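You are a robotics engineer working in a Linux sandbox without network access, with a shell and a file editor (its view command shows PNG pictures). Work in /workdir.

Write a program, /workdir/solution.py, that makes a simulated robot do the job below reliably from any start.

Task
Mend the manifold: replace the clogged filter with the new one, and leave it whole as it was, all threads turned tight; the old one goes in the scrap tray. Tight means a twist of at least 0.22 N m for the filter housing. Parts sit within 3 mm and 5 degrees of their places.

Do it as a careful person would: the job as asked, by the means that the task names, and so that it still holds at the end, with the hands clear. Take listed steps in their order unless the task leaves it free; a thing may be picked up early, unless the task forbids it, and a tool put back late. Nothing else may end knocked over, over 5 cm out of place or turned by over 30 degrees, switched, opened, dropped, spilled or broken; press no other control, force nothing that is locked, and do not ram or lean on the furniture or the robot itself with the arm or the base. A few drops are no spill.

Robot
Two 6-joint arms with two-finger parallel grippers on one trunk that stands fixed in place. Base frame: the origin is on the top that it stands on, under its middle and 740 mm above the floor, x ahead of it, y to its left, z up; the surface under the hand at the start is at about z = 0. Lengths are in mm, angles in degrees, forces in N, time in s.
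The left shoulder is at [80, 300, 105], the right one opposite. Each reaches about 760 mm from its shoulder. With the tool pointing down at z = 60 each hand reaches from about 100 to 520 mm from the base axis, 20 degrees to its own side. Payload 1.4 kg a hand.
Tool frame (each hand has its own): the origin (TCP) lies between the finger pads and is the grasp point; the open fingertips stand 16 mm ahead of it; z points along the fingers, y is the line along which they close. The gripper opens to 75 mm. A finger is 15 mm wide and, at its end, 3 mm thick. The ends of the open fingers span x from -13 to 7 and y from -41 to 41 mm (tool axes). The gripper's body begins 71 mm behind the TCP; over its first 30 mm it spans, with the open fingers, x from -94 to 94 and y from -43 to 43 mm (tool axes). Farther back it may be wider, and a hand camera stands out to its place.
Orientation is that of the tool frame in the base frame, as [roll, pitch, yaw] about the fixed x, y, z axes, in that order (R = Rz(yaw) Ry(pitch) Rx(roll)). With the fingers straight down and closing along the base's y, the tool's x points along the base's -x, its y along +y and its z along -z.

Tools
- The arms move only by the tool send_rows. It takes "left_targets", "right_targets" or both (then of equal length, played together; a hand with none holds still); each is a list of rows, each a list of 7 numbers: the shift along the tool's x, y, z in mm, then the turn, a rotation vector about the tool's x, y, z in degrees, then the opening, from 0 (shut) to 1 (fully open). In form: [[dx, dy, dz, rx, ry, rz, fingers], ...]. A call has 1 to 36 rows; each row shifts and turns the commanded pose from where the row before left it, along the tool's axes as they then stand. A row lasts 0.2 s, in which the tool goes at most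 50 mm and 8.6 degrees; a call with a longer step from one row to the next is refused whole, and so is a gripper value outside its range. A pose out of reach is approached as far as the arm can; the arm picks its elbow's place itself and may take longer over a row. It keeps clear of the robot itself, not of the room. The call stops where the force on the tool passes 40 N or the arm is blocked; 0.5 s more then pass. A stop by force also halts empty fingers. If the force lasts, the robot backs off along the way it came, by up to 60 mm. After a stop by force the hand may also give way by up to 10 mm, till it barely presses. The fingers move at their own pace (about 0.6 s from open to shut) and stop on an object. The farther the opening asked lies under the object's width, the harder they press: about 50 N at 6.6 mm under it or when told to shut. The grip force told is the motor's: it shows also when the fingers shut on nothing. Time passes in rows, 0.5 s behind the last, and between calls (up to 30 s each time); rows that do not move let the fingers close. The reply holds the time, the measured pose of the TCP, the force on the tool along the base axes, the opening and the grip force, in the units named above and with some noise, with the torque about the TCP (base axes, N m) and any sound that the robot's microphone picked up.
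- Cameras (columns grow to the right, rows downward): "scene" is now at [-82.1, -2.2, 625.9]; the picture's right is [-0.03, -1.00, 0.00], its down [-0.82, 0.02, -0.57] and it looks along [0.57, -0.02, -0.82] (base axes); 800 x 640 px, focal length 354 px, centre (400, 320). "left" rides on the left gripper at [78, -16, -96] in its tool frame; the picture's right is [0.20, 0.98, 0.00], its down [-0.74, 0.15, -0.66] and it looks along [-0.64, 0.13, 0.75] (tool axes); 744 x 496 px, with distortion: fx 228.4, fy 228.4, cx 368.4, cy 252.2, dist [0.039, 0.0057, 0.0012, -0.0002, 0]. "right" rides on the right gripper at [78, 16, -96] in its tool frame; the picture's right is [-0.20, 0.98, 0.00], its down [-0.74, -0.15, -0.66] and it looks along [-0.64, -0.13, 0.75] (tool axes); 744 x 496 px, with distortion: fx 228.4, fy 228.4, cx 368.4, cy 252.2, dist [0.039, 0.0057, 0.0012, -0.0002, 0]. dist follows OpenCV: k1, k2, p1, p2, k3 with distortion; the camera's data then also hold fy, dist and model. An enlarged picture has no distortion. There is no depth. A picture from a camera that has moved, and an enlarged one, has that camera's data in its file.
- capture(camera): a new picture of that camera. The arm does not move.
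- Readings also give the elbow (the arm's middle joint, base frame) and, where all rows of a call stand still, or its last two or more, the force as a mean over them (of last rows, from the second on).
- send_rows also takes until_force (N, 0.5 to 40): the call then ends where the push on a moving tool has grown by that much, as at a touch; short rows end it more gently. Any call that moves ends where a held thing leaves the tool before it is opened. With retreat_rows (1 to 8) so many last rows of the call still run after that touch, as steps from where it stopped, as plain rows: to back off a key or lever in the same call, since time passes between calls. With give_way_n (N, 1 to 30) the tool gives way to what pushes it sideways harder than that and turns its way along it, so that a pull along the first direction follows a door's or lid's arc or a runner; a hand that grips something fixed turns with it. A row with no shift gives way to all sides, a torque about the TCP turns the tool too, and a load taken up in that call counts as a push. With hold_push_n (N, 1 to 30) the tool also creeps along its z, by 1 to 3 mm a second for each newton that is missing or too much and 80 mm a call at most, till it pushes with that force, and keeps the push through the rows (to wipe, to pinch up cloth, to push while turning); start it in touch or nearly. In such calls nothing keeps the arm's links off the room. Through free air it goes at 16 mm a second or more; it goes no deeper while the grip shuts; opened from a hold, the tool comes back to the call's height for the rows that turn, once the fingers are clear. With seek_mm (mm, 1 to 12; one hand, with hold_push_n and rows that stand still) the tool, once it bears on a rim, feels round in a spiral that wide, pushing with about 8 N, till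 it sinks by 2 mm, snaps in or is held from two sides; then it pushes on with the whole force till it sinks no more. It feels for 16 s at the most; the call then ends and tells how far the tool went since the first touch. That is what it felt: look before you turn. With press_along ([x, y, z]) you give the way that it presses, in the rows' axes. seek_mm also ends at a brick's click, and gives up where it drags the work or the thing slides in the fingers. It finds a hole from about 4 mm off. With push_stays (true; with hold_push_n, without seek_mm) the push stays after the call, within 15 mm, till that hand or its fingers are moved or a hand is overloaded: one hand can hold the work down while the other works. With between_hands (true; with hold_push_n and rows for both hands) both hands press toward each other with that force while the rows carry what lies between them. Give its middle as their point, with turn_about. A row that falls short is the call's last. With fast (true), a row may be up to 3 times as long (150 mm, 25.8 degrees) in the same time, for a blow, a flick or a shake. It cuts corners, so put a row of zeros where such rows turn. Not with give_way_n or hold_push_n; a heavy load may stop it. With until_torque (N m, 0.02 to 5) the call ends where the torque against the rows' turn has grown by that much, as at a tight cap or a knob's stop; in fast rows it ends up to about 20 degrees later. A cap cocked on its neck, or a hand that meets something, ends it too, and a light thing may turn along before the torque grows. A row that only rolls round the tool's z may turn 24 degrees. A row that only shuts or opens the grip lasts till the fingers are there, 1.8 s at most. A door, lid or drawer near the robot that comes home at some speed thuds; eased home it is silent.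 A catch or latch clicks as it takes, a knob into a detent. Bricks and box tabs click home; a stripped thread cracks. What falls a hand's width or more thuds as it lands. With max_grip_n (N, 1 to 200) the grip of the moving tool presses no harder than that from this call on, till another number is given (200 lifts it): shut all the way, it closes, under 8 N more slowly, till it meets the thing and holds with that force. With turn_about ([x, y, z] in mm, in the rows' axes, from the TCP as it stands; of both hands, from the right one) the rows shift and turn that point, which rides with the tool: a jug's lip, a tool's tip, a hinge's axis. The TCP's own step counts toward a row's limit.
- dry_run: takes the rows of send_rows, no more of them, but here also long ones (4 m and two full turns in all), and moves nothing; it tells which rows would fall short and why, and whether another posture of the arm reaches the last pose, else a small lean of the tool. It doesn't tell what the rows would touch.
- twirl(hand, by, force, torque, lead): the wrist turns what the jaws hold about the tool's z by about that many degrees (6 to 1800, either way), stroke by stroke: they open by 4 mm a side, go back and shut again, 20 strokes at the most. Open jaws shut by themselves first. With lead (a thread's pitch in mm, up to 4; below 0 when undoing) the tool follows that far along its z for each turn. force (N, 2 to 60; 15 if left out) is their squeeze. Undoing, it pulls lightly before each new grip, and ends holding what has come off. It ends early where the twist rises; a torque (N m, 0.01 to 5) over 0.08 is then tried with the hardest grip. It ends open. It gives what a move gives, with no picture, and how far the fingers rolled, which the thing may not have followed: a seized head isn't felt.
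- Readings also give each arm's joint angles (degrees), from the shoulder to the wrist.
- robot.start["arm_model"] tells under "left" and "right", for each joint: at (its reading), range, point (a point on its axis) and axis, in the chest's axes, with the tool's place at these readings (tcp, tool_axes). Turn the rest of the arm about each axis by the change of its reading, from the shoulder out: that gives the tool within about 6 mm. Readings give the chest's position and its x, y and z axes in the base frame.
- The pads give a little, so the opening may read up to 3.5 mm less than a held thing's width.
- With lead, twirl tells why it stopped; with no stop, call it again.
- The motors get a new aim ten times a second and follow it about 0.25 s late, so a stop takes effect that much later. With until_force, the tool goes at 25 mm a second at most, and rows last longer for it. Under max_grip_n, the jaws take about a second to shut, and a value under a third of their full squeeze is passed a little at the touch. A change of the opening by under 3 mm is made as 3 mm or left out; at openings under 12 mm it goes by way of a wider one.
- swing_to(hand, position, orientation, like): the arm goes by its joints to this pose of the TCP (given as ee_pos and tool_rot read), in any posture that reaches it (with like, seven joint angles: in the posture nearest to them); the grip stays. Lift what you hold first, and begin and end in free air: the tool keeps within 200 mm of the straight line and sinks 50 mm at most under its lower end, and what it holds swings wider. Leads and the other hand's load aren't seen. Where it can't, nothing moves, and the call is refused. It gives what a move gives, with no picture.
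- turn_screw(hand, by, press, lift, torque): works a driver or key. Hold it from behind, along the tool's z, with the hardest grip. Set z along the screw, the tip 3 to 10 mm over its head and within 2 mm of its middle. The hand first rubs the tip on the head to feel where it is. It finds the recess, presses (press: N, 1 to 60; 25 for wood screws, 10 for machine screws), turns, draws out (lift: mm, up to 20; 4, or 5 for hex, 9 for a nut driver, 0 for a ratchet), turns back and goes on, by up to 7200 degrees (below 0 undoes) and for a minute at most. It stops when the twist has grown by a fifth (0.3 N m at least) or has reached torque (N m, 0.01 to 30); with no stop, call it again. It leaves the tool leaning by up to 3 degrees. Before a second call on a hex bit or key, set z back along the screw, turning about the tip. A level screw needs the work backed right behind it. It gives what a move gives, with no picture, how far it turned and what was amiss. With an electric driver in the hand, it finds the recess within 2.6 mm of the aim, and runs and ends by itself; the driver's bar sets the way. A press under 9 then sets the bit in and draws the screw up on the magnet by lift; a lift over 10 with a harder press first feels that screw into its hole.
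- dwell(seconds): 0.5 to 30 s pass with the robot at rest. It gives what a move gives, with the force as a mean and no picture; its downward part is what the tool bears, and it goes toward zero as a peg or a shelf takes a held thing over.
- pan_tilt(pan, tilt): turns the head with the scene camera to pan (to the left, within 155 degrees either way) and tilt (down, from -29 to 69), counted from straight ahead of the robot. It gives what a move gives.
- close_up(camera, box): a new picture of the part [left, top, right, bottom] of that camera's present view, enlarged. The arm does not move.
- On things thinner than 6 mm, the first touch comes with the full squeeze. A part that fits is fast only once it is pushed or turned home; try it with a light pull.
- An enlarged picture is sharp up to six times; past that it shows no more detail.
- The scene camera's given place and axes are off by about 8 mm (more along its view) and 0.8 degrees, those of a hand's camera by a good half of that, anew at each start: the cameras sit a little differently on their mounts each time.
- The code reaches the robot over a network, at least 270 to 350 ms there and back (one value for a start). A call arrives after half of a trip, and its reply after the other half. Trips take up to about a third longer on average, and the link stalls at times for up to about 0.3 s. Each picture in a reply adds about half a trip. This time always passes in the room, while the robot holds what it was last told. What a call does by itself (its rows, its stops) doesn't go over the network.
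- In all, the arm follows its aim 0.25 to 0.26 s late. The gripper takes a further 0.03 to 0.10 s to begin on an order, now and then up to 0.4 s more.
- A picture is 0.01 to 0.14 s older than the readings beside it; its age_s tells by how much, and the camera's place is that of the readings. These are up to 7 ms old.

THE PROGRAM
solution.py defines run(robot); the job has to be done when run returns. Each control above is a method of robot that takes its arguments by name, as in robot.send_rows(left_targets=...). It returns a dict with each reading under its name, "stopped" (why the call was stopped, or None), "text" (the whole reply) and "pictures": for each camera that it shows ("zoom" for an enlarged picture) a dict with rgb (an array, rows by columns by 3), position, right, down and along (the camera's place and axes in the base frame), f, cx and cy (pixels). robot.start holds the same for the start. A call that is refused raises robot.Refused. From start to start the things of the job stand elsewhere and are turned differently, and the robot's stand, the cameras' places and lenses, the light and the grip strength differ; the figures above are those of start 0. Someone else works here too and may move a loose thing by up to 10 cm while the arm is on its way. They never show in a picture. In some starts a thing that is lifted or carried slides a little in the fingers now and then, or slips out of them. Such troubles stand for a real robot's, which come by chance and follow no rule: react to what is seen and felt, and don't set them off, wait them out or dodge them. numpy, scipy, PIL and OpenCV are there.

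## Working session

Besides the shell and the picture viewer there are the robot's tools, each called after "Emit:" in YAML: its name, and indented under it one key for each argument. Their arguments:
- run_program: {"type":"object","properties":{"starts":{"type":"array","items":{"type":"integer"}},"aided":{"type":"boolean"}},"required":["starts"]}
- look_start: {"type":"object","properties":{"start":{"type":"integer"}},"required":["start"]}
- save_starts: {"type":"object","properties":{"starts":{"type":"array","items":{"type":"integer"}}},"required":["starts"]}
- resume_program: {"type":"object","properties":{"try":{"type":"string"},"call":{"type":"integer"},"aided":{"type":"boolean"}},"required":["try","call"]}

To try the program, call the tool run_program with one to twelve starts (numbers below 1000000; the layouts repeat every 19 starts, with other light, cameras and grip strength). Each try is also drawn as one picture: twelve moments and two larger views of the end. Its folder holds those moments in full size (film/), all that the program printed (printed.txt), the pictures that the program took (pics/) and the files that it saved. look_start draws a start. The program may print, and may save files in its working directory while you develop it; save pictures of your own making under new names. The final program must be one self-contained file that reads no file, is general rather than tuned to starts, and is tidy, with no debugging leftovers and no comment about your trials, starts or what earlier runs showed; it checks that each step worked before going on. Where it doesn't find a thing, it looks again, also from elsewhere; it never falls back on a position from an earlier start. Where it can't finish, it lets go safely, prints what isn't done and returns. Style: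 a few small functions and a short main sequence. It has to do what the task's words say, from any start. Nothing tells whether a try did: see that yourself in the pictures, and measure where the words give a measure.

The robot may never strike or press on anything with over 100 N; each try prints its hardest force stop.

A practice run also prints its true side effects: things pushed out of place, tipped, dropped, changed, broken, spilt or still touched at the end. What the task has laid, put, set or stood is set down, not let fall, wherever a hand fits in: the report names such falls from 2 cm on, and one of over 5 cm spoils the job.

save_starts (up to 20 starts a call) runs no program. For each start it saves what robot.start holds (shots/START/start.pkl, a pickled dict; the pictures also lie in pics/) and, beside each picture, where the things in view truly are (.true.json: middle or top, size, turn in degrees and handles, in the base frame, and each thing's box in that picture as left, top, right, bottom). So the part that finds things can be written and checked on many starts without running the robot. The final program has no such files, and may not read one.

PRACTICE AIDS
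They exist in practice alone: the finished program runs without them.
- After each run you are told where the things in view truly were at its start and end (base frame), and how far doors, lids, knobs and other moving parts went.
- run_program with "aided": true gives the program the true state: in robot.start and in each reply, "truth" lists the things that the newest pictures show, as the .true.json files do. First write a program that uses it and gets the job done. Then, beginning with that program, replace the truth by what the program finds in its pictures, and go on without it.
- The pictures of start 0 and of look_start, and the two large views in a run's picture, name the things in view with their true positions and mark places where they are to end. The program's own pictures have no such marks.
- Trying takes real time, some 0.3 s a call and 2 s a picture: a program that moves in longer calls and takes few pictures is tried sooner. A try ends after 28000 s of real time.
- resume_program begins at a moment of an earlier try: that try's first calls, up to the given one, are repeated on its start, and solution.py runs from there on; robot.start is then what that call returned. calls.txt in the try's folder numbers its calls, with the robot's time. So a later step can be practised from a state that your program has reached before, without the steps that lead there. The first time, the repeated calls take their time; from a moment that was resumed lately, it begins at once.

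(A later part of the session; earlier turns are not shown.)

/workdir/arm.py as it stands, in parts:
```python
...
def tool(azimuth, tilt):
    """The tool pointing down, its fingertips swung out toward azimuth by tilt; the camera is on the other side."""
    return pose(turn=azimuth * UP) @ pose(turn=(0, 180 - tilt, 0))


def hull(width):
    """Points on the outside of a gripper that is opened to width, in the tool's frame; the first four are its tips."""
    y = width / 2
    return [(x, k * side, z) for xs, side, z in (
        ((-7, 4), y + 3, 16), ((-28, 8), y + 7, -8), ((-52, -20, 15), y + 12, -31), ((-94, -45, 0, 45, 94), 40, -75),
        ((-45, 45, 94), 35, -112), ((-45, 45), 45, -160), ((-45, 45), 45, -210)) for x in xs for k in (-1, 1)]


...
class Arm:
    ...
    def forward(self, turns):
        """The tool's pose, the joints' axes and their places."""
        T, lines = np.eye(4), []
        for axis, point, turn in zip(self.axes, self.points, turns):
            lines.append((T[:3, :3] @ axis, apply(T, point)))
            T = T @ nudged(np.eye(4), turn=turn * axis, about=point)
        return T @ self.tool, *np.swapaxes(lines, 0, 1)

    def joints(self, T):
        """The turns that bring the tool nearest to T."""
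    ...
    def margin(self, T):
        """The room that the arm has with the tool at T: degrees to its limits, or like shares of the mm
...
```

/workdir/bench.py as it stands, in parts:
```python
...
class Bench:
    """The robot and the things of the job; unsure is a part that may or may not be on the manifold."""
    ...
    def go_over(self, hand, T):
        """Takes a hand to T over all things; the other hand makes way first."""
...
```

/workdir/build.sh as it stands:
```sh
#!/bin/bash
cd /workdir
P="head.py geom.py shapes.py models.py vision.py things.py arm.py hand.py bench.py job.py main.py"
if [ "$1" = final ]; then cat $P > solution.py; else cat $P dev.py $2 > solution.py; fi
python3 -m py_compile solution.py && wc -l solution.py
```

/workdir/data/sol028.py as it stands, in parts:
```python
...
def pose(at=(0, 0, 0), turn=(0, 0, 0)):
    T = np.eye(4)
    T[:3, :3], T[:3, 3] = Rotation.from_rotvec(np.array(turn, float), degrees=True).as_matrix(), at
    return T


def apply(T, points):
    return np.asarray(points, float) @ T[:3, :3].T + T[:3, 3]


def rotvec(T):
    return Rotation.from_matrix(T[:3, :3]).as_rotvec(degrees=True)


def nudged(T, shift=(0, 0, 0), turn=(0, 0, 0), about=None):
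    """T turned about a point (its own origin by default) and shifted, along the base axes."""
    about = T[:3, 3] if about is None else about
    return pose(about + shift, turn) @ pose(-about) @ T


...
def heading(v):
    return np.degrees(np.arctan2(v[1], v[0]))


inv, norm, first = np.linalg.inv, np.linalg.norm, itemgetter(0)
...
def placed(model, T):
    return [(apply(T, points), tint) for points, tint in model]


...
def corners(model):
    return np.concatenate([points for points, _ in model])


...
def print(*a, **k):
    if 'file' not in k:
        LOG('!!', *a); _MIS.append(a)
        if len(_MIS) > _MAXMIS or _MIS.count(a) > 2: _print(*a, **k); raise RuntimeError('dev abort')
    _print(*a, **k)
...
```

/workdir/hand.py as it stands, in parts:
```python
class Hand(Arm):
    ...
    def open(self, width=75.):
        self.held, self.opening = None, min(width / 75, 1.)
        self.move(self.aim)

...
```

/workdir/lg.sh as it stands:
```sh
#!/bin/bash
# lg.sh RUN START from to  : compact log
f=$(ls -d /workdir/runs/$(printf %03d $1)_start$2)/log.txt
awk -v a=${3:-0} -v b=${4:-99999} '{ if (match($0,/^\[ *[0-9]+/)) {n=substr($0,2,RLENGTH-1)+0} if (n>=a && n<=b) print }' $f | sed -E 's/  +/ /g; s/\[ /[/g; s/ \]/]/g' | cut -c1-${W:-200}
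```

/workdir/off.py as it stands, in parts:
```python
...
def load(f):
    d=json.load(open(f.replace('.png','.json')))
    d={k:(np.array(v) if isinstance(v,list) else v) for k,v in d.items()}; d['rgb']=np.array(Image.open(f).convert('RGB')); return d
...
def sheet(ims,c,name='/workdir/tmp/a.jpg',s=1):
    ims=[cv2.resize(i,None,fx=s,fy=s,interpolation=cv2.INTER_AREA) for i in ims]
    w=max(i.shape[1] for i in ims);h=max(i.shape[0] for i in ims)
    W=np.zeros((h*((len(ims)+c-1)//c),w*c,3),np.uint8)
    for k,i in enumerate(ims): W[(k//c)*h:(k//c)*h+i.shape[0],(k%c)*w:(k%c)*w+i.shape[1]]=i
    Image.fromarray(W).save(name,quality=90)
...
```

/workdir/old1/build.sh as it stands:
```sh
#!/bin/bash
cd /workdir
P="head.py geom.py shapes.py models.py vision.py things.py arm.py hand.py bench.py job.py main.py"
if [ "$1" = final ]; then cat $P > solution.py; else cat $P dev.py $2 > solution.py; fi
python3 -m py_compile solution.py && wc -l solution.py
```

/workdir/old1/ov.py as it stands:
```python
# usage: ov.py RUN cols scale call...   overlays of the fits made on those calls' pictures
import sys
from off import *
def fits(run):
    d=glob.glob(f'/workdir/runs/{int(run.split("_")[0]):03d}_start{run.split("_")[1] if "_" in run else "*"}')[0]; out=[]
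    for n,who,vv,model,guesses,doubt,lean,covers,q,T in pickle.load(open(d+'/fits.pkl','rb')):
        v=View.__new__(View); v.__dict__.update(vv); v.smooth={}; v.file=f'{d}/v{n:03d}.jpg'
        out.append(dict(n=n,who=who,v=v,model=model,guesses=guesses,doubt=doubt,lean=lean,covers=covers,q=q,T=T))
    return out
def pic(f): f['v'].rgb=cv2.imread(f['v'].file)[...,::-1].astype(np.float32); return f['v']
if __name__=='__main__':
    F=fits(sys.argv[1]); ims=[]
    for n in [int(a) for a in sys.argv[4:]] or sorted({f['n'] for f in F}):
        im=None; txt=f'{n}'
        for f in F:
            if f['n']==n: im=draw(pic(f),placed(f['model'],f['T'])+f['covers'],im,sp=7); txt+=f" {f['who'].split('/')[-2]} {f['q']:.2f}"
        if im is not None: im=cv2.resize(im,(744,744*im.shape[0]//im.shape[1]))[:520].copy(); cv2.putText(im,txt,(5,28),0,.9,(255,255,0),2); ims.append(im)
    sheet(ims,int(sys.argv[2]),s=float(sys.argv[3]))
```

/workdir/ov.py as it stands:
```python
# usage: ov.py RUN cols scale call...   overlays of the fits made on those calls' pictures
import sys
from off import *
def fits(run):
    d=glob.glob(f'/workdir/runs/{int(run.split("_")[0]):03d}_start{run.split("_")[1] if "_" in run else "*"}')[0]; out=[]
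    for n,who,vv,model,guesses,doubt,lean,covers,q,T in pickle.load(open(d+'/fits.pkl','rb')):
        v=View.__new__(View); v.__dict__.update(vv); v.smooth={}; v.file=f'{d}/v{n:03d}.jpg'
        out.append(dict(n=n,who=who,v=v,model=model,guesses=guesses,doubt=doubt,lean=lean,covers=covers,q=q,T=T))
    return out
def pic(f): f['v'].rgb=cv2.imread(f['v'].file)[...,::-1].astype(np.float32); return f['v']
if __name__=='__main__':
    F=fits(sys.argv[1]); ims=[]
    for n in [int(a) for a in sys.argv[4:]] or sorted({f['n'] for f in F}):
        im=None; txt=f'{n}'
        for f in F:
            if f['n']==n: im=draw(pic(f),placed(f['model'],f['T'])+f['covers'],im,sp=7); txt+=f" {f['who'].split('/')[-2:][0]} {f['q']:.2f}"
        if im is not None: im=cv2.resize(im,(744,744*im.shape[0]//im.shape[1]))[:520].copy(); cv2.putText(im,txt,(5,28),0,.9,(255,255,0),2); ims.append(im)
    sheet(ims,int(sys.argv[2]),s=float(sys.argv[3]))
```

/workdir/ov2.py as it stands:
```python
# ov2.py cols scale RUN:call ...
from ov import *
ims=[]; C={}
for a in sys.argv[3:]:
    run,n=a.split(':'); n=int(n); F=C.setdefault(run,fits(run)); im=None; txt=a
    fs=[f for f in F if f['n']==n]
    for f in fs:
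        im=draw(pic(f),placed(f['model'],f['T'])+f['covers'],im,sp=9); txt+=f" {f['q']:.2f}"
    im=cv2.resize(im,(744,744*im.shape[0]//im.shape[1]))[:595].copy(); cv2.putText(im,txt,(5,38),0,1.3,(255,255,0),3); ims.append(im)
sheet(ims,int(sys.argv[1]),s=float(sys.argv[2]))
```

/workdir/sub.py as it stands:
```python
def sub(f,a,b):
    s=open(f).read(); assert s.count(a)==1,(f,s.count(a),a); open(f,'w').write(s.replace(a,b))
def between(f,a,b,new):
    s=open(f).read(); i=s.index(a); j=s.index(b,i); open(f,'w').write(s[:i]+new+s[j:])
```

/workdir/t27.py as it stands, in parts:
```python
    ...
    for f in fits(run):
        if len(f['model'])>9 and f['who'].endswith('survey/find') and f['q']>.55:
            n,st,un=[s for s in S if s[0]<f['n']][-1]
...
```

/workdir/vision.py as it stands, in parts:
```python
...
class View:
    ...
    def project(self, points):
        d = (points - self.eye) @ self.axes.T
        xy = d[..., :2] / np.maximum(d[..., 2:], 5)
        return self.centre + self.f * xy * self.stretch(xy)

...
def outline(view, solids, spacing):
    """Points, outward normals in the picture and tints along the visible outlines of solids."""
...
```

Emit:
run_program:
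  starts: [38,39,41,42,43,44,45,47,48,51]
  aided: true

```text
start 38: the program ran to its end; ended at 482 s after 289 calls; force stops 0; side effects: none; picture: runs/029_start38/film.png
truly, at the start (base frame, mm): sprayer manifold middle [260.0, -93.0, 61.0], turned -114.0 degrees; new filter middle [286.0, -231.0, 44.0], turned -134.0 degrees; filter housing middle [260.0, -93.0, 104.0], turned -114.0 degrees; scrap tray inside top [282.0, 189.0, 4.0], turned -62.0 degrees; sprayer leaflet middle [502.0, -183.0, 133.0], turned -88.0 degrees; sprayer parts board middle [262.0, -326.0, 12.0], turned -80.0 degrees; scrap tray middle [282.0, 189.0, 15.0], turned -62.0 degrees
truly, at the end (base frame, mm): sprayer manifold middle [260.0, -93.0, 61.0], turned -114.0 degrees; new filter middle [260.0, -93.0, 101.0], turned -162.0 degrees; filter stopper middle [323.0, -127.0, 13.0], turned -111.0 degrees; filter housing middle [173.0, 2.0, 52.0], turned -122.0 degrees; clogged filter middle [278.0, 198.0, 17.0], turned 149.0 degrees; scrap tray inside top [281.0, 190.0, 4.0], turned -62.0 degrees; sprayer parts board middle [262.0, -326.0, 12.0], turned -80.0 degrees; scrap tray middle [281.0, 190.0, 15.0], turned -62.0 degrees; sprayer leaflet middle [502.0, -183.0, 133.0], turned -88.0 degrees
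Looking again: the stopper slipped out of the fingers.
Stopped, as the stopper cannot be taken from where it is. Not done: putting on the stopper, putting on the housing, tightening the housing.

start 39: the program ran to its end; ended at 504 s after 302 calls; force stops 0; side effects: none; picture: runs/029_start39/film.png
truly, at the start (base frame, mm): sprayer manifold middle [285.0, 37.0, 61.0], turned -78.0 degrees; new filter middle [287.0, -186.0, 44.0], turned 151.0 degrees; filter housing middle [285.0, 37.0, 104.0], turned -78.0 degrees; scrap tray inside top [259.0, 319.0, 4.0], turned -61.0 degrees; sprayer parts board middle [273.0, -275.0, 12.0], turned -79.0 degrees; scrap tray middle [259.0, 319.0, 15.0], turned -61.0 degrees; sprayer leaflet middle [526.0, -34.0, 133.0], turned -89.0 degrees
truly, at the end (base frame, mm): sprayer manifold middle [285.0, 37.0, 61.0], turned -78.0 degrees; new filter middle [285.0, 38.0, 101.0], turned -136.0 degrees; filter stopper middle [286.0, 38.0, 138.0], turned -80.0 degrees; filter housing middle [93.0, -163.0, 25.0], turned -98.0 degrees; clogged filter middle [260.0, 312.0, 17.0], turned 14.0 degrees; scrap tray inside top [259.0, 319.0, 4.0], turned -61.0 degrees; scrap tray middle [259.0, 319.0, 15.0], turned -61.0 degrees; sprayer parts board middle [273.0, -275.0, 12.0], turned -79.0 degrees; laser level switch middle [320.0, -820.0, 147.0], turned to -10.0 degrees (shut -10.0, open 10.0); laser level middle [320.0, -820.0, 95.0], turned 90.0 degrees
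truly, parts that move: laser level switch turns from -10 (shut) to 10 (open) degrees: -10 at the start, -10 to -10 on the way, -10 at the end; pendulum lock turns from -10 (shut) to 10 (open) degrees: -10 at the start, -10 to -10 on the way, -10 at the end
Looking again: the housing slipped out of the fingers.
Stopped, as the housing cannot be taken from where it is. Not done: putting on the housing, tightening the housing.

start 41: the program ran to its end; ended at 849 s after 497 calls; force stops 0; side effects: none; picture: runs/029_start41/film.png
truly, at the start (base frame, mm): sprayer manifold middle [326.0, -27.0, 61.0], turned -81.0 degrees; new filter middle [336.0, -238.0, 44.0], turned 118.0 degrees; filter housing middle [326.0, -27.0, 104.0], turned -81.0 degrees; scrap tray inside top [274.0, 265.0, 4.0], turned -79.0 degrees; sprayer parts board middle [318.0, -305.0, 12.0], turned -103.0 degrees; scrap tray middle [274.0, 265.0, 15.0], turned -79.0 degrees; sprayer leaflet middle [581.0, -23.0, 133.0], turned -83.0 degrees
truly, at the end (base frame, mm): sprayer manifold middle [325.0, -28.0, 61.0], turned -80.0 degrees; filter housing middle [325.0, -28.0, 104.0], turned -78.0 degrees; clogged filter middle [273.0, 261.0, 17.0], turned -2.0 degrees; scrap tray inside top [274.0, 265.0, 4.0], turned -79.0 degrees; sprayer parts board middle [318.0, -305.0, 12.0], turned -103.0 degrees; scrap tray middle [274.0, 265.0, 15.0], turned -79.0 degrees; laser level switch middle [370.0, -870.0, 147.0], turned to -10.0 degrees (shut -10.0, open 10.0)
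truly, parts that move: laser level switch turns from -10 (shut) to 10 (open) degrees: -10 at the start, -10 to -10 on the way, -10 at the end
The manifold is mended.

start 42: the program ran to its end; ended at 933 s after 543 calls; force stops 0; side effects: none; picture: runs/029_start42/film.png
truly, at the start (base frame, mm): sprayer manifold middle [270.0, 34.0, 61.0], turned -94.0 degrees; new filter middle [234.0, -292.0, 44.0], turned 39.0 degrees; filter housing middle [270.0, 34.0, 104.0], turned -94.0 degrees; scrap tray inside top [254.0, 243.0, 4.0], turned -102.0 degrees; sprayer parts board middle [267.0, -320.0, 12.0], turned -74.0 degrees; scrap tray middle [254.0, 243.0, 15.0], turned -102.0 degrees; sprayer leaflet middle [477.0, 36.0, 133.0], turned -91.0 degrees
truly, at the end (base frame, mm): sprayer manifold middle [269.0, 34.0, 61.0], turned -94.0 degrees; new filter middle [270.0, 34.0, 101.0], turned 12.0 degrees; filter stopper middle [349.0, -101.0, 11.0], turned 164.0 degrees; filter housing middle [344.0, 446.0, 52.0], turned -24.0 degrees; clogged filter middle [256.0, 233.0, 17.0], turned -8.0 degrees; scrap tray inside top [254.0, 243.0, 4.0], turned -102.0 degrees; sprayer leaflet middle [477.0, 36.0, 133.0], turned -91.0 degrees; sprayer parts board middle [267.0, -320.0, 12.0], turned -74.0 degrees; scrap tray middle [254.0, 243.0, 15.0], turned -102.0 degrees
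truly, parts that move: laser level switch turns from -10 (shut) to 10 (open) degrees: -10 at the start, -10 to -10 on the way, -10 at the end; pendulum lock turns from -10 (shut) to 10 (open) degrees: -10 at the start, -10 to -10 on the way, -10 at the end
Looking again: the stopper slipped out of the fingers.
Looking again: the fingers missed the stopper.
Looking again: the stopper is not where it was.
Looking again: the right hand was held up.
Looking again: the stopper is not where it was.
Looking again: the stopper is not where it was.
EXC RuntimeError('dev abort') at call [543, 932.2]

start 43: the program ran to its end; ended at 433 s after 244 calls; force stops 0; side effects: none; picture: runs/029_start43/film.png
truly, at the start (base frame, mm): sprayer manifold middle [154.0, -64.0, 61.0], turned -65.0 degrees; new filter middle [293.0, -298.0, 44.0], turned 149.0 degrees; filter housing middle [154.0, -64.0, 104.0], turned -65.0 degrees; scrap tray inside top [260.0, 144.0, 4.0], turned -82.0 degrees; sprayer parts board middle [295.0, -353.0, 12.0], turned -97.0 degrees; scrap tray middle [260.0, 144.0, 15.0], turned -82.0 degrees; sprayer leaflet middle [494.0, 22.0, 133.0], turned -87.0 degrees
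truly, at the end (base frame, mm): sprayer manifold middle [154.0, -64.0, 61.0], turned -65.0 degrees; new filter middle [154.0, -64.0, 101.0], turned 162.0 degrees; filter stopper middle [315.0, 60.0, 13.0], turned -59.0 degrees; filter housing middle [339.0, -125.0, 52.0], turned -107.0 degrees; clogged filter middle [273.0, 146.0, 17.0], turned -55.0 degrees; scrap tray inside top [260.0, 144.0, 4.0], turned -82.0 degrees; sprayer parts board middle [295.0, -353.0, 12.0], turned -97.0 degrees; scrap tray middle [260.0, 144.0, 15.0], turned -82.0 degrees
Looking again: the stopper slipped out of the fingers.
Stopped, as the stopper cannot be taken from where it is. Not done: putting on the stopper, putting on the housing, tightening the housing.

start 44: the program ran to its end; ended at 827 s after 491 calls; force stops 0; side effects: none; picture: runs/029_start44/film.png
truly, at the start (base frame, mm): sprayer manifold middle [315.0, 9.0, 61.0], turned -133.0 degrees; new filter middle [296.0, -256.0, 44.0], turned 159.0 degrees; filter housing middle [315.0, 9.0, 104.0], turned -133.0 degrees; scrap tray inside top [378.0, 243.0, 4.0], turned -95.0 degrees; scrap tray middle [378.0, 243.0, 15.0], turned -95.0 degrees; sprayer parts board middle [308.0, -266.0, 12.0], turned -126.0 degrees; sprayer leaflet middle [587.0, -104.0, 133.0], turned -92.0 degrees
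truly, at the end (base frame, mm): sprayer manifold middle [315.0, 9.0, 61.0], turned -133.0 degrees; filter housing middle [315.0, 9.0, 104.0], turned -137.0 degrees; clogged filter middle [372.0, 249.0, 17.0], turned 163.0 degrees; scrap tray inside top [374.0, 243.0, 4.0], turned -96.0 degrees; sprayer parts board middle [308.0, -266.0, 12.0], turned -126.0 degrees; scrap tray middle [374.0, 243.0, 15.0], turned -96.0 degrees
The manifold is mended.

start 45: the program ran to its end; ended at 516 s after 267 calls; force stops 0; side effects: none; picture: runs/029_start45/film.png
truly, at the start (base frame, mm): sprayer manifold middle [187.0, 30.0, 61.0], turned -106.0 degrees; new filter middle [267.0, -147.0, 44.0], turned -99.0 degrees; filter housing middle [187.0, 30.0, 104.0], turned -106.0 degrees; scrap tray inside top [243.0, 359.0, 4.0], turned -95.0 degrees; scrap tray middle [243.0, 359.0, 15.0], turned -95.0 degrees; sprayer parts board middle [255.0, -215.0, 12.0], turned -72.0 degrees; sprayer leaflet middle [517.0, 56.0, 133.0], turned -96.0 degrees
truly, at the end (base frame, mm): sprayer manifold middle [187.0, 30.0, 61.0], turned -106.0 degrees; new filter middle [187.0, 30.0, 101.0], turned -102.0 degrees; filter stopper middle [386.0, 20.0, 12.0], turned -172.0 degrees; filter housing middle [342.0, -26.0, 52.0], turned -166.0 degrees; clogged filter middle [240.0, 356.0, 17.0], turned 21.0 degrees; scrap tray inside top [242.0, 359.0, 4.0], turned -95.0 degrees; sprayer leaflet middle [517.0, 56.0, 133.0], turned -96.0 degrees; scrap tray middle [242.0, 359.0, 15.0], turned -95.0 degrees; sprayer parts board middle [255.0, -215.0, 12.0], turned -72.0 degrees
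truly, parts that move: laser level switch turns from -10 (shut) to 10 (open) degrees: -10 at the start, -10 to -10 on the way, -10 at the end
Looking again: the stopper slipped out of the fingers.
Looking again: the stopper is not where it was.
Looking again: the stopper is not where it was.
Looking again: the stopper is not where it was.
EXC RuntimeError('dev abort') at call [267, 515.0]

start 47: the program ran to its end; ended at 935 s after 574 calls; force stops 0; side effects: none; picture: runs/029_start47/film.png
truly, at the start (base frame, mm): sprayer manifold middle [256.0, 39.0, 61.0], turned -62.0 degrees; new filter middle [392.0, -229.0, 44.0], turned 159.0 degrees; filter housing middle [256.0, 39.0, 104.0], turned -62.0 degrees; scrap tray inside top [327.0, 295.0, 4.0], turned -83.0 degrees; scrap tray middle [327.0, 295.0, 15.0], turned -83.0 degrees; sprayer parts board middle [316.0, -211.0, 12.0], turned -89.0 degrees; sprayer leaflet middle [558.0, 64.0, 133.0], turned -93.0 degrees
truly, at the end (base frame, mm): sprayer manifold middle [255.0, 38.0, 61.0], turned -62.0 degrees; filter housing middle [255.0, 38.0, 104.0], turned -95.0 degrees; clogged filter middle [325.0, 304.0, 17.0], turned 173.0 degrees; scrap tray inside top [327.0, 295.0, 4.0], turned -83.0 degrees; scrap tray middle [327.0, 295.0, 15.0], turned -83.0 degrees; sprayer parts board middle [316.0, -211.0, 12.0], turned -89.0 degrees; laser level middle [370.0, -770.0, 95.0], turned 90.0 degrees
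truly, parts that move: laser level switch turns from -10 (shut) to 10 (open) degrees: -10 at the start, -10 to -10 on the way, -10 at the end
Looking again: the new filter slipped out of the fingers.
The manifold is mended.

start 48: the program ran to its end; ended at 583 s after 365 calls; force stops 0; side effects: none; picture: runs/029_start48/film.png
truly, at the start (base frame, mm): sprayer manifold middle [315.0, 23.0, 61.0], turned -130.0 degrees; new filter middle [341.0, -256.0, 44.0], turned 39.0 degrees; filter housing middle [315.0, 23.0, 104.0], turned -130.0 degrees; scrap tray inside top [349.0, 258.0, 4.0], turned -66.0 degrees; scrap tray middle [349.0, 258.0, 15.0], turned -66.0 degrees; sprayer parts board middle [338.0, -318.0, 12.0], turned -113.0 degrees; sprayer leaflet middle [568.0, 50.0, 133.0], turned -88.0 degrees
truly, at the end (base frame, mm): sprayer manifold middle [315.0, 23.0, 61.0], turned -130.0 degrees; new filter middle [315.0, 23.0, 101.0], turned 61.0 degrees; filter stopper middle [315.0, 23.0, 138.0], turned -134.0 degrees; filter housing middle [403.0, 240.0, 25.0], turned 8.0 degrees; clogged filter middle [311.0, 273.0, 17.0], turned 165.0 degrees; scrap tray inside top [311.0, 260.0, 4.0], turned -81.0 degrees; sprayer parts board middle [338.0, -318.0, 12.0], turned -113.0 degrees; scrap tray middle [311.0, 260.0, 15.0], turned -81.0 degrees
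Looking again: the housing slipped out of the fingers.
Stopped, as the housing cannot be taken from where it is. Not done: putting on the housing, tightening the housing.

start 51: the program ran to its end; ended at 795 s after 484 calls; force stops 0; side effects: none; picture: runs/029_start51/film.png
truly, at the start (base frame, mm): sprayer manifold middle [327.0, -41.0, 61.0], turned -66.0 degrees; new filter middle [362.0, -258.0, 44.0], turned -49.0 degrees; filter housing middle [327.0, -41.0, 104.0], turned -66.0 degrees; scrap tray inside top [340.0, 256.0, 4.0], turned -79.0 degrees; scrap tray middle [340.0, 256.0, 15.0], turned -79.0 degrees; sprayer parts board middle [325.0, -274.0, 12.0], turned -101.0 degrees; sprayer leaflet middle [590.0, 45.0, 133.0], turned -88.0 degrees
truly, at the end (base frame, mm): sprayer manifold middle [327.0, -42.0, 61.0], turned -66.0 degrees; filter housing middle [327.0, -42.0, 104.0], turned -30.0 degrees; clogged filter middle [338.0, 247.0, 17.0], turned -3.0 degrees; scrap tray inside top [340.0, 256.0, 4.0], turned -79.0 degrees; sprayer parts board middle [325.0, -274.0, 12.0], turned -101.0 degrees; scrap tray middle [340.0, 256.0, 15.0], turned -79.0 degrees
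truly, parts that move: laser level switch turns from -10 (shut) to 10 (open) degrees: -10 at the start, -10 to -10 on the way, -10 at the end
The manifold is mended.
```

```bash
cd /workdir; for s in 38 39 42 43 45 48; do echo "--- $s"; W=190 ./lg.sh 29 $s | sed -n '/DROP/,$p' | grep -E "DROP|fit.*(stopper|housing)|plan|!!" | grep -v "fit survey [a-z]" | head -$([ $s = 42 ] && echo 26 || echo 7) | sed -E 's/fit //; s/survey\/find/sf/; s/take\/close_in\/see/ci/'; done
```

```text
--- 38
[275 456.4] DROP stopper from [326.2 40.9 209.7]
[277 461.5] !! Looking again: the stopper slipped out of the fingers.
[282 467.0] sf stopper q=0.24 d=42 [370. 8.8 32.8] moved [30.4 -37.7 18.8] axis [-2. 1.3 57.3]
[283 467.0] sf stopper q=0.52 d=42 [340.8 -125.5 9.2] moved [-3.2 -1.5 -1.3] axis [17.9 54.4 -0.6]
[284 467.0] sf stopper q=0.47 d=42 [254.9 -137.6 17.5] moved [-9.1 -1.6 7.] axis [11.7 55.1 10.2]
[285 467.0] sf stopper q=0.34 d=42 [294.3 134.7 25.7] moved [18.3 -25.3 15.2] axis [-0.4 5. -57.1]
[286 467.0] sf stopper q=0.32 d=42 [490.5 -311.2 4.7] moved [-13.5 -19.2 -5.8] axis [14.7 55.4 -0.6]
--- 39
[104 222.7] DROP housing from [164.3 -37.7 222.8]
[106 226.5] !! Looking again: the housing slipped out of the fingers.
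[113 233.3] sf housing q=0.22 d=42 [288.8 19.9 107.8] moved [-5.8 -11.5 2.1] axis [-2.5 0.7 57.2]
[114 233.3] sf housing q=0.66 d=42 [103.3 -170.4 27.9] moved [-16.7 1.6 -24.1] axis [-56.7 8.3 0.7]
[114 233.3] plan stopper 1.0s ('left', '[291.8 36.5 154.8] z[18.4 -21.9 -49.6] x[-31.9 38. -28.6] m38', '[170.1 -26.1 28.8] z[8.9 -27.2 -49.6] x[-15.3 47.2 -28.6] m16')
[131 265.5] take/see_held/see stopper q=0.80 d=5 [289.5 39.8 156.2] moved [2. -1.5 -1.4] axis [-0.6 -1.5 57.3]
[136 271.8] set_down/see_held/see stopper q=0.84 d=5 [165.7 -23.4 64.7] moved [-1.9 1. -0.6] axis [-0.7 -0.2 57.3]
--- 42
[284 500.7] DROP stopper from [348.3 -104. 148.1]
[286 505.9] !! Looking again: the stopper slipped out of the fingers.
[292 512.3] sf stopper q=0.94 d=42 [365.6 -48.6 -6.9] moved [23.6 55.6 -17.4] axis [-0.9 -0.2 57.3]
[293 512.3] sf housing q=0.94 d=42 [343.2 442.9 51.8] moved [0.2 0.2 -0.2] axis [-1.2 -1.2 57.3]
[293 512.3] plan stopper 1.1s ('right', '[347. -48.4 28.8] z[28.2 5. -49.6] x[-48.9 -8.6 -28.6] m28', '[264.3 27.1 154.8] z[16. 23.8 -49.6] x[-27.7 -41.1 -28.7] m38')
[297 525.6] ci stopper q=0.65 d=35 [367.4 -47. 2.9] moved [6.8 -3.7 -12.] axis [-0.7 0.6 57.3]
[300 529.5] ci stopper q=0.52 d=12 [367.2 -46.4 3.] moved [-0.2 0.6 0.1] axis [1.2 0.6 57.3]
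[300 529.5] ci stopper q=0.52 d=22 [367.2 -46.4 3.] moved [-0.2 0.6 0.1] axis [1.5 0.6 57.3]
[300 529.5] ci stopper q=0.55 d=32 [364.6 -46.7 8.4] moved [-2.8 0.3 5.5] axis [-18.8 -4.3 53.9]
[303 535.6] ci stopper q=0.30 d=6 [372.3 -48.3 9.4] moved [7.7 -1.6 1.] axis [-18.1 -1.3 54.4]
[303 535.6] ci stopper q=0.51 d=16 [364.6 -49. 12.2] moved [0. -2.3 3.8] axis [-3.6 2.6 57.1]
[303 535.6] ci stopper q=0.52 d=26 [364.2 -49. 12.3] moved [-0.4 -2.2 3.9] axis [-3. 2.5 57.2]
[310 549.4] !! Looking again: the fingers missed the stopper.
[316 557.4] sf stopper q=0.94 d=42 [362.9 -51.2 -2.9] moved [9.8 -3.8 -13.4] axis [-0.2 -0.1 57.3]
[317 557.4] sf housing q=0.94 d=42 [343.2 442.9 51.8] moved [0.2 0.2 -0.2] axis [-1.2 -1.2 57.3]
[317 557.4] plan stopper 1.0s ('right', '[347.2 -51.2 28.8] z[28.2 5. -49.6] x[-48.9 -8.6 -28.6] m28', '[264.3 27.1 154.8] z[16. 23.8 -49.6] x[-27.7 -41.1 -28.7] m38')
[321 570.0] ci stopper q=0.68 d=35 [366.7 -48.9 2.8] moved [5.9 -2.8 -12.] axis [-0.8 0.5 57.3]
[324 573.5] ci stopper q=0.51 d=12 [367.3 -49.4 2.9] moved [0.6 -0.6 0.1] axis [1.5 0.3 57.3]
[324 573.5] ci stopper q=0.52 d=22 [367.2 -49.5 3.] moved [0.5 -0.6 0.2] axis [2.3 0.5 57.3]
[324 573.5] ci stopper q=0.54 d=32 [364.7 -49.8 8.2] moved [-2. -1. 5.4] axis [-17.4 -4.1 54.4]
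[330 583.0] ci stopper q=0.36 d=6 [372. -51.4 10.3] moved [7.3 -1.5 2.1] axis [-15.2 -2.5 55.2]
[330 583.0] ci stopper q=0.39 d=16 [370.2 -51.5 11.2] moved [5.5 -1.7 2.9] axis [-10.3 0.9 56.4]
[330 583.0] ci stopper q=0.38 d=26 [376.5 -48.1 7.1] moved [11.8 1.7 -1.1] axis [-20.4 -19.1 50.]
[330 583.0] !! Looking again: the stopper is not where it was.
[335 592.5] sf stopper q=0.94 d=42 [366.2 -51.6 -7.3] moved [12.8 -1.4 -17.8] axis [-0.8 0. 57.3]
[336 592.5] sf housing q=0.94 d=42 [343.1 442.9 51.8] moved [0.1 0.1 -0.2] axis [-1.2 -1.2 57.3]
--- 43
[143 274.3] DROP stopper from [177.2 -65.7 199.2]
[145 279.4] !! Looking again: the stopper slipped out of the fingers.
[152 286.3] sf stopper q=0.65 d=42 [166.6 -73.2 122.6] moved [1.5 0. -13.9] axis [1.3 0.6 57.3]
[153 286.3] sf housing q=0.82 d=42 [356. -133.9 45.9] moved [4.9 -1.2 -6.1] axis [1.1 0.6 57.3]
[153 286.3] plan old filter 1.4s ('left', '[163.9 -69.3 124.3] z[9.8 -26.9 -49.6] x[-17. 46.6 -28.6] m26', '[253.7 124.4 48.] z[23.2 16.8 -49.6] x[40.1 29.2 28.7] m17')
[187 352.1] sf stopper q=0.17 d=42 [154.9 -65.2 94.2] moved [-11.7 8. -28.5] axis [1.5 0.3 57.3]
[188 352.1] sf stopper q=0.74 d=42 [330.3 53.1 11.2] moved [-5.7 1.1 0.7] axis [-56.4 9.7 2.6]
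--- 45
[144 304.2] DROP stopper from [325.7 87.8 130.5]
[146 309.2] !! Looking again: the stopper slipped out of the fingers.
[154 315.6] sf stopper q=0.56 d=42 [181.1 30.7 125.1] moved [-0.2 -0.4 -11.4] axis [-0.5 0.7 57.3]
[155 315.6] sf stopper q=0.79 d=42 [381.7 22.3 1.] moved [1.7 2.3 -9.5] axis [-2.4 1.3 57.2]
[156 315.6] sf housing q=0.81 d=42 [336.8 -25.2 47.5] moved [3.6 -0.4 -4.5] axis [-0.5 0.3 57.3]
[156 315.6] plan old filter 1.3s ('left', '[180. 35. 124.3] z[9.8 -26.9 -49.6] x[-17. 46.6 -28.6] m23', '[231.5 374.5 48.] z[10.7 -26.6 -49.6] x[18.6 -46. 28.7] m10')
[190 376.1] sf stopper q=0.82 d=42 [382.6 22.5 -0.2] moved [8.3 0.1 -10.7] axis [-0.6 -0.3 57.3]
--- 48
[108 241.2] DROP housing from [400.3 309.9 252.4]
[110 244.9] !! Looking again: the housing slipped out of the fingers.
[117 248.4] sf housing q=0.27 d=42 [265.4 62.1 72.3] moved [-46.9 31.3 -31.5] axis [-1. -0.9 57.3]
[118 248.4] sf housing q=0.65 d=42 [398.4 247.6 27.2] moved [-17.6 -40.4 -24.8] axis [8. -56.7 0.2]
[118 248.4] plan stopper 1.0s ('left', '[308.1 35.7 154.8] z[18.4 -21.9 -49.6] x[-31.9 38. -28.6] m38', '[237.3 -94.4 28.8] z[12.6 -25.8 -49.6] x[-21.8 44.6 -28.6] m33')
[130 277.0] take/see_held/see stopper q=0.88 d=5 [322.7 32.3 152.4] moved [-0.6 -0.6 3.7] axis [1.7 -4. 57.1]
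[135 283.6] set_down/see_held/see stopper q=0.83 d=5 [252.1 -103.7 58.1] moved [-0.5 -0.8 0.1] axis [0.4 1.4 57.3]
```

```bash
cd /workdir && cat > ov3.py <<'EOF'
# ov3.py cols size RUN:call ... : crops round the fitted thing (last fit on that call)
from ov import *
ims=[]; C={}; S=int(sys.argv[2])
for a in sys.argv[3:]:
    run,n=a.split(':'); n=int(n); F=C.setdefault(run,None) or fits(run); C[run]=F
    f=max([f for f in F if f['n']==n],key=lambda f:f['q']); v=pic(f)
    uv=v.project(apply(f['T'],corners(f['model']))); c=(uv.min(0)+uv.max(0))/2; r=max(np.ptp(uv,axis=0).max()*float(os.environ.get('K',.95)),40)
    M=np.array([[S/2/r,0,S/2-c[0]*S/2/r],[0,S/2/r,S/2-c[1]*S/2/r]]); im=cv2.warpAffine(v.rgb.astype(np.uint8),M,(S,S),flags=cv2.INTER_CUBIC)
    s,_,_=outline(v,placed(f['model'],f['T'])+f['covers'],r/9)
    for u in v.project(s)@M[:,:2].T+M[:,2]: cv2.circle(im,tuple(int(x) for x in u),1,(0,255,0),-1)
    cv2.putText(im,f"{a} {f['q']:.2f}",(3,16),0,.55,(255,255,0),1); ims.append(im)
sheet(ims,int(sys.argv[1]))
EOF
W=190 ./lg.sh 29 42 284 312 | grep " T " | cut -c1-150;  W=190 ./lg.sh 29 45 144 400 | grep -E " T .*filsto|close_in/see stopper" | tail -9| cut -c1-150; python3 ov3.py 4 260 29_42:292 29_42:297 29_42:300 29_42:303 29_45:155 29_38:283 29_43:188 29_42:330
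```

```text
[150 315.6] T filsto[386,20,12]y-172t55
[247 470.9] fit take/close_in/see stopper q=0.11 d=35 [403.4 46.4 15.9] moved [18.3 20. 3.2] axis [0.3 -0.2 57.3]
[247 470.9] fit take/close_in/see stopper q=0.10 d=45 [444.1 3.9 11.6] moved [59. -22.5 -1.1] axis [1.4 0.4 57.3]
[257 493.0] fit take/close_in/see stopper q=0.10 d=35 [404.1 43.4 12.3] moved [19. 17. -0.4] axis [0.2 -0.1 57.3]
[257 493.0] fit take/close_in/see stopper q=0.11 d=45 [408.8 46.6 8.6] moved [23.7 20.3 -4.] axis [1.2 -0.2 57.3]
[267 515.0] fit take/close_in/see stopper q=0.10 d=35 [381. 26.9 32.3] moved [-4.1 0.6 19.7] axis [0.2 -0. 57.3]
[267 515.0] fit take/close_in/see stopper q=0.10 d=45 [433.9 1.9 14.5] moved [48.8 -24.5 1.8] axis [0. 0.4 57.3]
```

View /workdir/tmp/a.jpg

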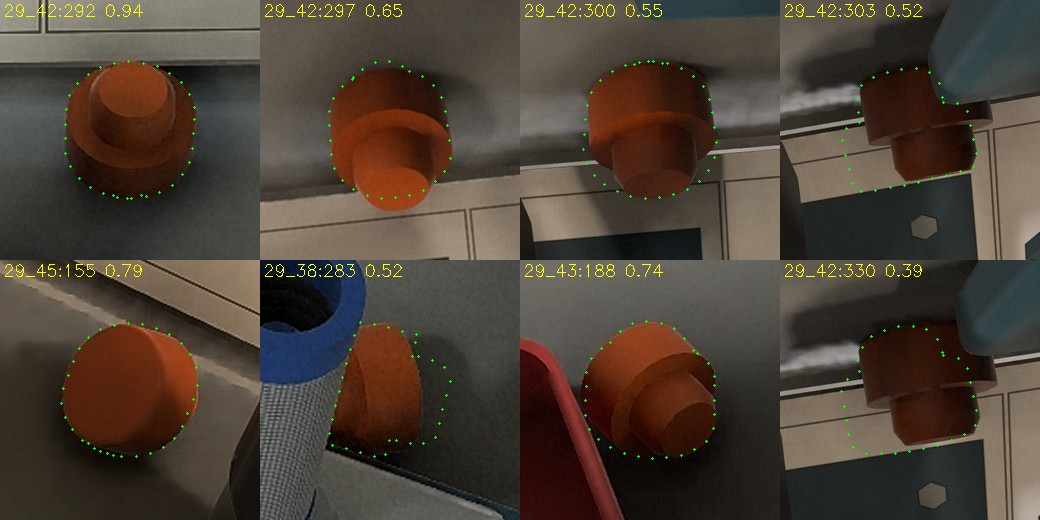

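```bash
cd /workdir && python3 ov2.py 3 0.5 29_45:247 29_39:114 29_48:118; W=200 ./lg.sh 29 45 236 247 | grep -E "plan|travel" | cut -c1-200; python3 - <<'EOF'
import json,glob
t=json.load(open(glob.glob('/workdir/shots/7/pics/*scene*.true.json')[0])); t=t if isinstance(t,list) else t['things']
for x in t:
    if 'leaf' in x['name'] or 'board' in x['name']: print(x)
EOF
```

```text
[238 453.7] clear_hands/go_over/travel r [191.7 27.5 187.] e [-0.5 -1.3 -0.4] [0.6 0.1 -0.1] F [-0.8 -3.4 -3.2] M [7 4 -1] w 56.8 0.0 
[239 458.6] clear_hands/go_over/travel r [264.7 -441.1 222.3] e [4. -0.7 2.2] [-0.8 -0.3 0.6] F [1.8 -0.3 1.8] M [0 0 0] w 56.8 0.2 
[243 458.6] plan stopper 0.9s ('right', '[370.3 17.7 28.8] z[18.4 21.9 -49.6] x[-31.9 -38. -28.6] m39', '[179.3 25.5 154.8] z[8.9 27.2 -49.6] x[-15.3 -47.2 -28.6] m38')
[244 468.1] close_in/go_over/travel r [379.9 16.1 187.9] e [-1.3 -5.5 0.5] [-0.4 0.3 -0.9] F [-0.2 0. -0.7] M [-5 3 3] w 56.8 0.0 
[245 469.9] close_in/go_over/travel r [383.4 20.5 72.3] e [2.2 -1.1 1.2] [-0.1 -0.1 -0.8] F [1.4 1.3 0.8] M [-2 2 -8] w 56.8 0.0 
{'name': 'sprayer parts board', 'centre': [255.0, -215.0, 12.0], 'size': [190.0, 200.0, 23.0], 'yaw': -72.0, 'tilt': 0, 'foot_top_z': [0.0, 23.0], 'box': [546, 269, 662, 381]}
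{'name': 'sprayer leaflet', 'centre': [517.0, 56.0, 133.0], 'size': [420.0, 193.0, 265.0], 'yaw': -96.0, 'tilt': 0, 'foot_top_z': [0.0, 265.0], 'box': [400, 0, 700, 247]}
```

View /workdir/tmp/a.jpg

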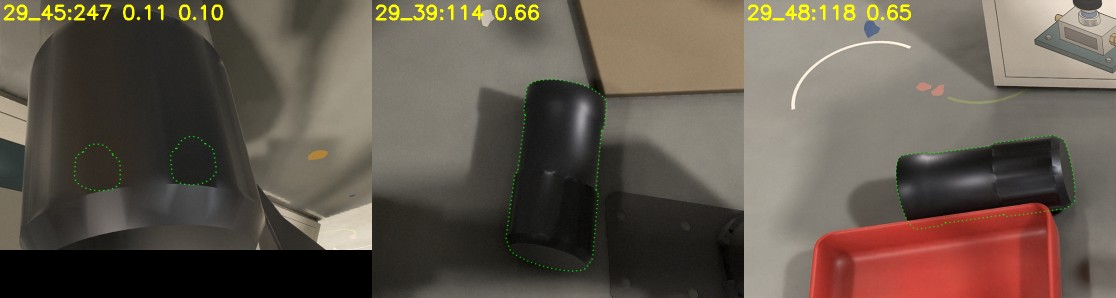

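```bash
cd /workdir
grep -l dry_run e*.py; cat e9.py | head -50; head -30 t14.py
```

```text
e10.py

def _run(robot):
    bench = Bench(robot); h = bench.hands[0]
    h.travel(h.home)
    part = bench.old; part.pose = pose((327, -41, 66)); bench.tray.pose = pose((331, 248, 0), (0, 0, -79))
    G = grips(bench, h, part)[0]; grip = squared(inv(G) @ part.pose)
    for T in stances(h, part, grip, ((331, 248, 4) * np.ones(3), (70, -70), 60), [])[:3]:
        P = T @ inv(grip)
        for z in (200, 212, 220, 228, 235):
            E = nudged(P, (z - P[2, 3]) * UP)
            if norm(h.aim - nudged(G, 85 * UP)) > 1: h.travel(nudged(G, 85 * UP))
            try: h.travel(E); LOG(z, h.margin(E), 'ok')
            except robot.Refused as e: LOG(z, h.margin(E), 'refused', e)
from off import *
import re
D=pickle.load(open('data/dry.pkl','rb')); S=pickle.load(open('shots/5/start.pkl','rb'))
A={s:Arm(S,s) for s in ('left','right')}
def chain(a,turns):
    T=np.eye(4);P=[]
    for axis,point,turn in zip(a.axes,a.points,turns):
        P.append(apply(T,point)); T=T@nudged(np.eye(4),turn=turn*axis,about=point)
    return np.array(P),T@a.tool
def seg(p,a,b):
    t=np.clip((p-a)@(b-a)/((b-a)@(b-a)),0,1); return norm(p-a-np.multiply.outer(t,b-a),axis=-1)
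good,bad=[],[]
for side,J,op,txt in D:
    m=re.search(r'\(row (\d+): (.*?); short by ([\d.]+)',txt)
    k=int(m[1])-1 if m else len(J)
    if m and 'body' in m[2]: bad.append((side,J[k],float(m[3]),op))
    elif m: print(m[2])
    good+=[(side,j,0,op) for j in J[max(4,k-4):k]]
if __name__=='__main__':
  print(len(good),len(bad))
  import matplotlib; matplotlib.use('Agg'); import matplotlib.pyplot as plt
  fig,ax=plt.subplots(2,2,figsize=(14,10))
  for L,c in ((good,'g'),(bad,'r')):
    R=[]
    for side,j,sh,op in L:
        a=A[side];P,T=chain(a,j); sg=np.sign(a.base[1]); cam=apply(T,(78,-16*sg,-96)); neg=apply(T,(-60,0,-70))
        dd=lambda p:min(seg(p,a.base,P[1]),seg(p,P[1],P[2]))
        R.append([*T[:3,3],*cam,*P[4],dd(cam),dd(neg),dd(T[:3,3]),dd(P[4]),sg,norm(cam[:2]-a.base[:2])])
    R=np.array(R); far=np.abs(R[:,1])<160
    ax[0,0].plot(R[far,0],R[far,1],c+'.',ms=3 if c=='g' else 7); ax[0,1].plot(R[far,3],R[far,4],c+'.',ms=3 if c=='g' else 7)
```

```bash
cd /workdir && cat e10.py | cut -c1-220; W=400 ./lg.sh 27 8 | grep -m2 -B3 "other arm" | cut -c1-380
```

```text
def _run(robot):
    b = Bench(robot); rng = np.random.default_rng(1); out = []
    for h in b.hands: b.go_over(h, h.home)
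    for k in range(700):
        h = b.hands[k % 2]; sg = np.sign(h.base[1])
        while True:
            if k % 10 < 7:
                bear = sg * rng.uniform(-95, 60); at = h.base + apply(pose(turn=bear * UP), (rng.uniform(90, 250), 0, rng.uniform(25, 240)))
            else:
                at = np.array([rng.uniform(-20, 150), sg * rng.uniform(-120, 140), rng.uniform(25, 240)]); bear = heading(at - h.base)
            tl = rng.choice([30, 30, 30, 15, 0, -30, -60]); az = bear + (rng.uniform(-75, 75) if tl >= 0 else rng.uniform(-180, 180))
            T = pose(at) @ tool(az, tl)
            if h.margin(T) > 4: break
        hub = pose(h.base + apply(pose(turn=np.clip(bear, -70, 70) * UP), (330, 0, 190))) @ tool(np.clip(bear, -70, 70), 30)
        J = np.r_[np.linspace(h.joints(h.aim), h.joints(hub), 6)[1:], np.linspace(h.joints(hub), h.joints(T), 26)[1:]]
        P = [h.aim] + [h.forward(j)[0] for j in J]
        rows = [[*(inv(A) @ B)[:3, 3].round(1).tolist(), *rotvec(inv(A) @ B).round(2).tolist(), 1. if k % 4 < 2 else 0.4] for A, B in zip(P, P[1:])]
        try: r = robot.dry_run(**{h.side + '_targets': rows})['text']
        except robot.Refused as e: r = 'REFUSED ' + str(e)
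        out.append((h.side, J, rows[0][6], r))
        if k % 50 == 0: _pk.dump(out, open('dry.pkl', 'wb'))
    _pk.dump(out, open('dry.pkl', 'wb'))
[244 416.4] close_in/go_over/travel r [148.1 153.4 89.7] e [0.6 -2. 3.3] [0.3 0.9 0.4] F [0.4 -3.7 -0.4] M [2 2 0] w 51.5 0.2 
[245 417.6] take/close_in/open r [148.1 153.3 88.6] e [0.6 -2.1 2.2] [0.3 0.4 -0.1] F [1.2 -3.7 -0.6] M [2 3 -1] w 57.4 0.1 
[246 417.6] fit take/close_in/see filter q=0.94 d=35 [168.4 159.7 20.4] moved [-4.6 6.1 -4.5] axis [-57.2 3.5 1.]
[247 419.6] take/close_in/reach r [148.1 153.4 88.7] e [6.1 -9.5 34.3] [-0.9 -0.1 -0.9] F [0.5 -2.7 -0.1] M [2 -1 0] w 57.4 0.0 ['right hand out of reach, approached as far as the arm can: row 1 (row 1: the arm would meet the other arm; short by 16.0 mm and 1.0 degrees)']
--
[260 450.7] close_in/go_over/travel r [148.1 155.7 92.4] e [0.6 0.2 6.] [0.5 0.6 0.1] F [0.2 1.7 0.9] M [-2 6 4] w 57.4 0.1 
[261 451.7] take/close_in/open r [148.2 155.3 91.8] e [0.7 -0.2 5.4] [0.4 0.6 0.1] F [0.3 0.4 0.9] M [-3 4 0] w 57.4 0.1 
[262 451.7] fit take/close_in/see filter q=0.95 d=35 [168.1 160.4 20.4] moved [-4.9 6.8 -4.5] axis [-57.2 3.5 1.]
[263 453.8] take/close_in/reach r [148.1 155.2 91.6] e [6.2 -6.9 40.6] [1. 0.2 -0.3] F [0.3 0.1 1.] M [-4 4 4] w 57.4 0.0 ['right hand out of reach, approached as far as the arm can: row 1 (row 1: the arm would meet the other arm; short by 18.0 mm and 0.0 degrees)']
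```

```bash
cd /workdir && python3 - <<'EOF'
from sub import *
between('arm.py','def hull(','def distance','''def hull(width):
    """Points on the outside of a gripper that is opened to width, in the tool's frame; the first four are its tips."""
    y = width / 2
    fingers = ((-7, 4), y + 3, 16), ((-28, -10, 8), y + 7, -8), ((-52, -20, 15), y + 12, -31)
    body = ((-94, -60, -20, 20, 60, 94), 40, -75), ((-45, 0, 45, 94), 35, -112), ((-45, 45), 45, -160), ((-45, 45), 45, -210)
    return [(x, k * side, z) for rows, ks in ((fingers, (-1, 1)), (body, (-1, 0, 1))) for xs, side, z in rows for x in xs for k in ks]


''')
EOF
cat > e11.py <<'EOF'

def _run(robot):
    b = Bench(robot); rng = np.random.default_rng(1); out = []
    for h in b.hands: b.go_over(h, h.home)
    for h in b.hands: h.other_arm = h.other_arm + 5000
    for k in range(400):
        h = b.hands[k % 2]; sg = np.sign(h.base[1])
        while True:
            at = np.array([rng.uniform(30, 220), -sg * rng.uniform(100, 260), rng.uniform(20, 200)]); bear = heading(at - h.base)
            tl = rng.choice([30, 30, 15, 0, -30]); az = bear + rng.uniform(-100, 100)
            T = pose(at) @ tool(az, tl); H = nudged(T, np.array([100, sg * 120, 0]))
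            if h.margin(T) > 4 and h.margin(H) > 4: break
        J = np.r_[np.linspace(h.joints(h.aim), h.joints(H), 6)[1:], np.linspace(h.joints(H), h.joints(T), 26)[1:]]
        P = [h.aim] + [h.forward(j)[0] for j in J]
        rows = [[*(inv(A) @ B)[:3, 3].round(1).tolist(), *rotvec(inv(A) @ B).round(2).tolist(), 1. if k % 4 < 2 else 0.4] for A, B in zip(P, P[1:])]
        try: r = robot.dry_run(**{h.side + '_targets': rows})['text']
        except robot.Refused as e: r = 'REFUSED ' + str(e)
        out.append((h.side, J, rows[0][6], r))
    _pk.dump(out, open('dry.pkl', 'wb'))
EOF
./build.sh dev e11.py
```

```text
1228 solution.py
```

Emit:
run_program:
  starts: [5]
  aided: true

```text
start 5: the program ran to its end; ended at 169 s after 402 calls; force stops 0; side effects: none; picture: runs/030_start5/film.png
truly, at the start (base frame, mm): sprayer manifold middle [154.0, -64.0, 61.0], turned -65.0 degrees; new filter middle [293.0, -298.0, 44.0], turned 149.0 degrees; filter housing middle [154.0, -64.0, 104.0], turned -65.0 degrees; scrap tray inside top [260.0, 144.0, 4.0], turned -82.0 degrees; sprayer parts board middle [295.0, -353.0, 12.0], turned -97.0 degrees; scrap tray middle [260.0, 144.0, 15.0], turned -82.0 degrees; sprayer leaflet middle [494.0, 22.0, 133.0], turned -87.0 degrees
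truly, at the end (base frame, mm): sprayer manifold middle [154.0, -64.0, 61.0], turned -65.0 degrees; new filter middle [293.0, -298.0, 44.0], turned 149.0 degrees; filter housing middle [154.0, -64.0, 104.0], turned -65.0 degrees; scrap tray inside top [260.0, 144.0, 4.0], turned -82.0 degrees; sprayer parts board middle [295.0, -353.0, 12.0], turned -97.0 degrees; scrap tray middle [260.0, 144.0, 15.0], turned -82.0 degrees
```

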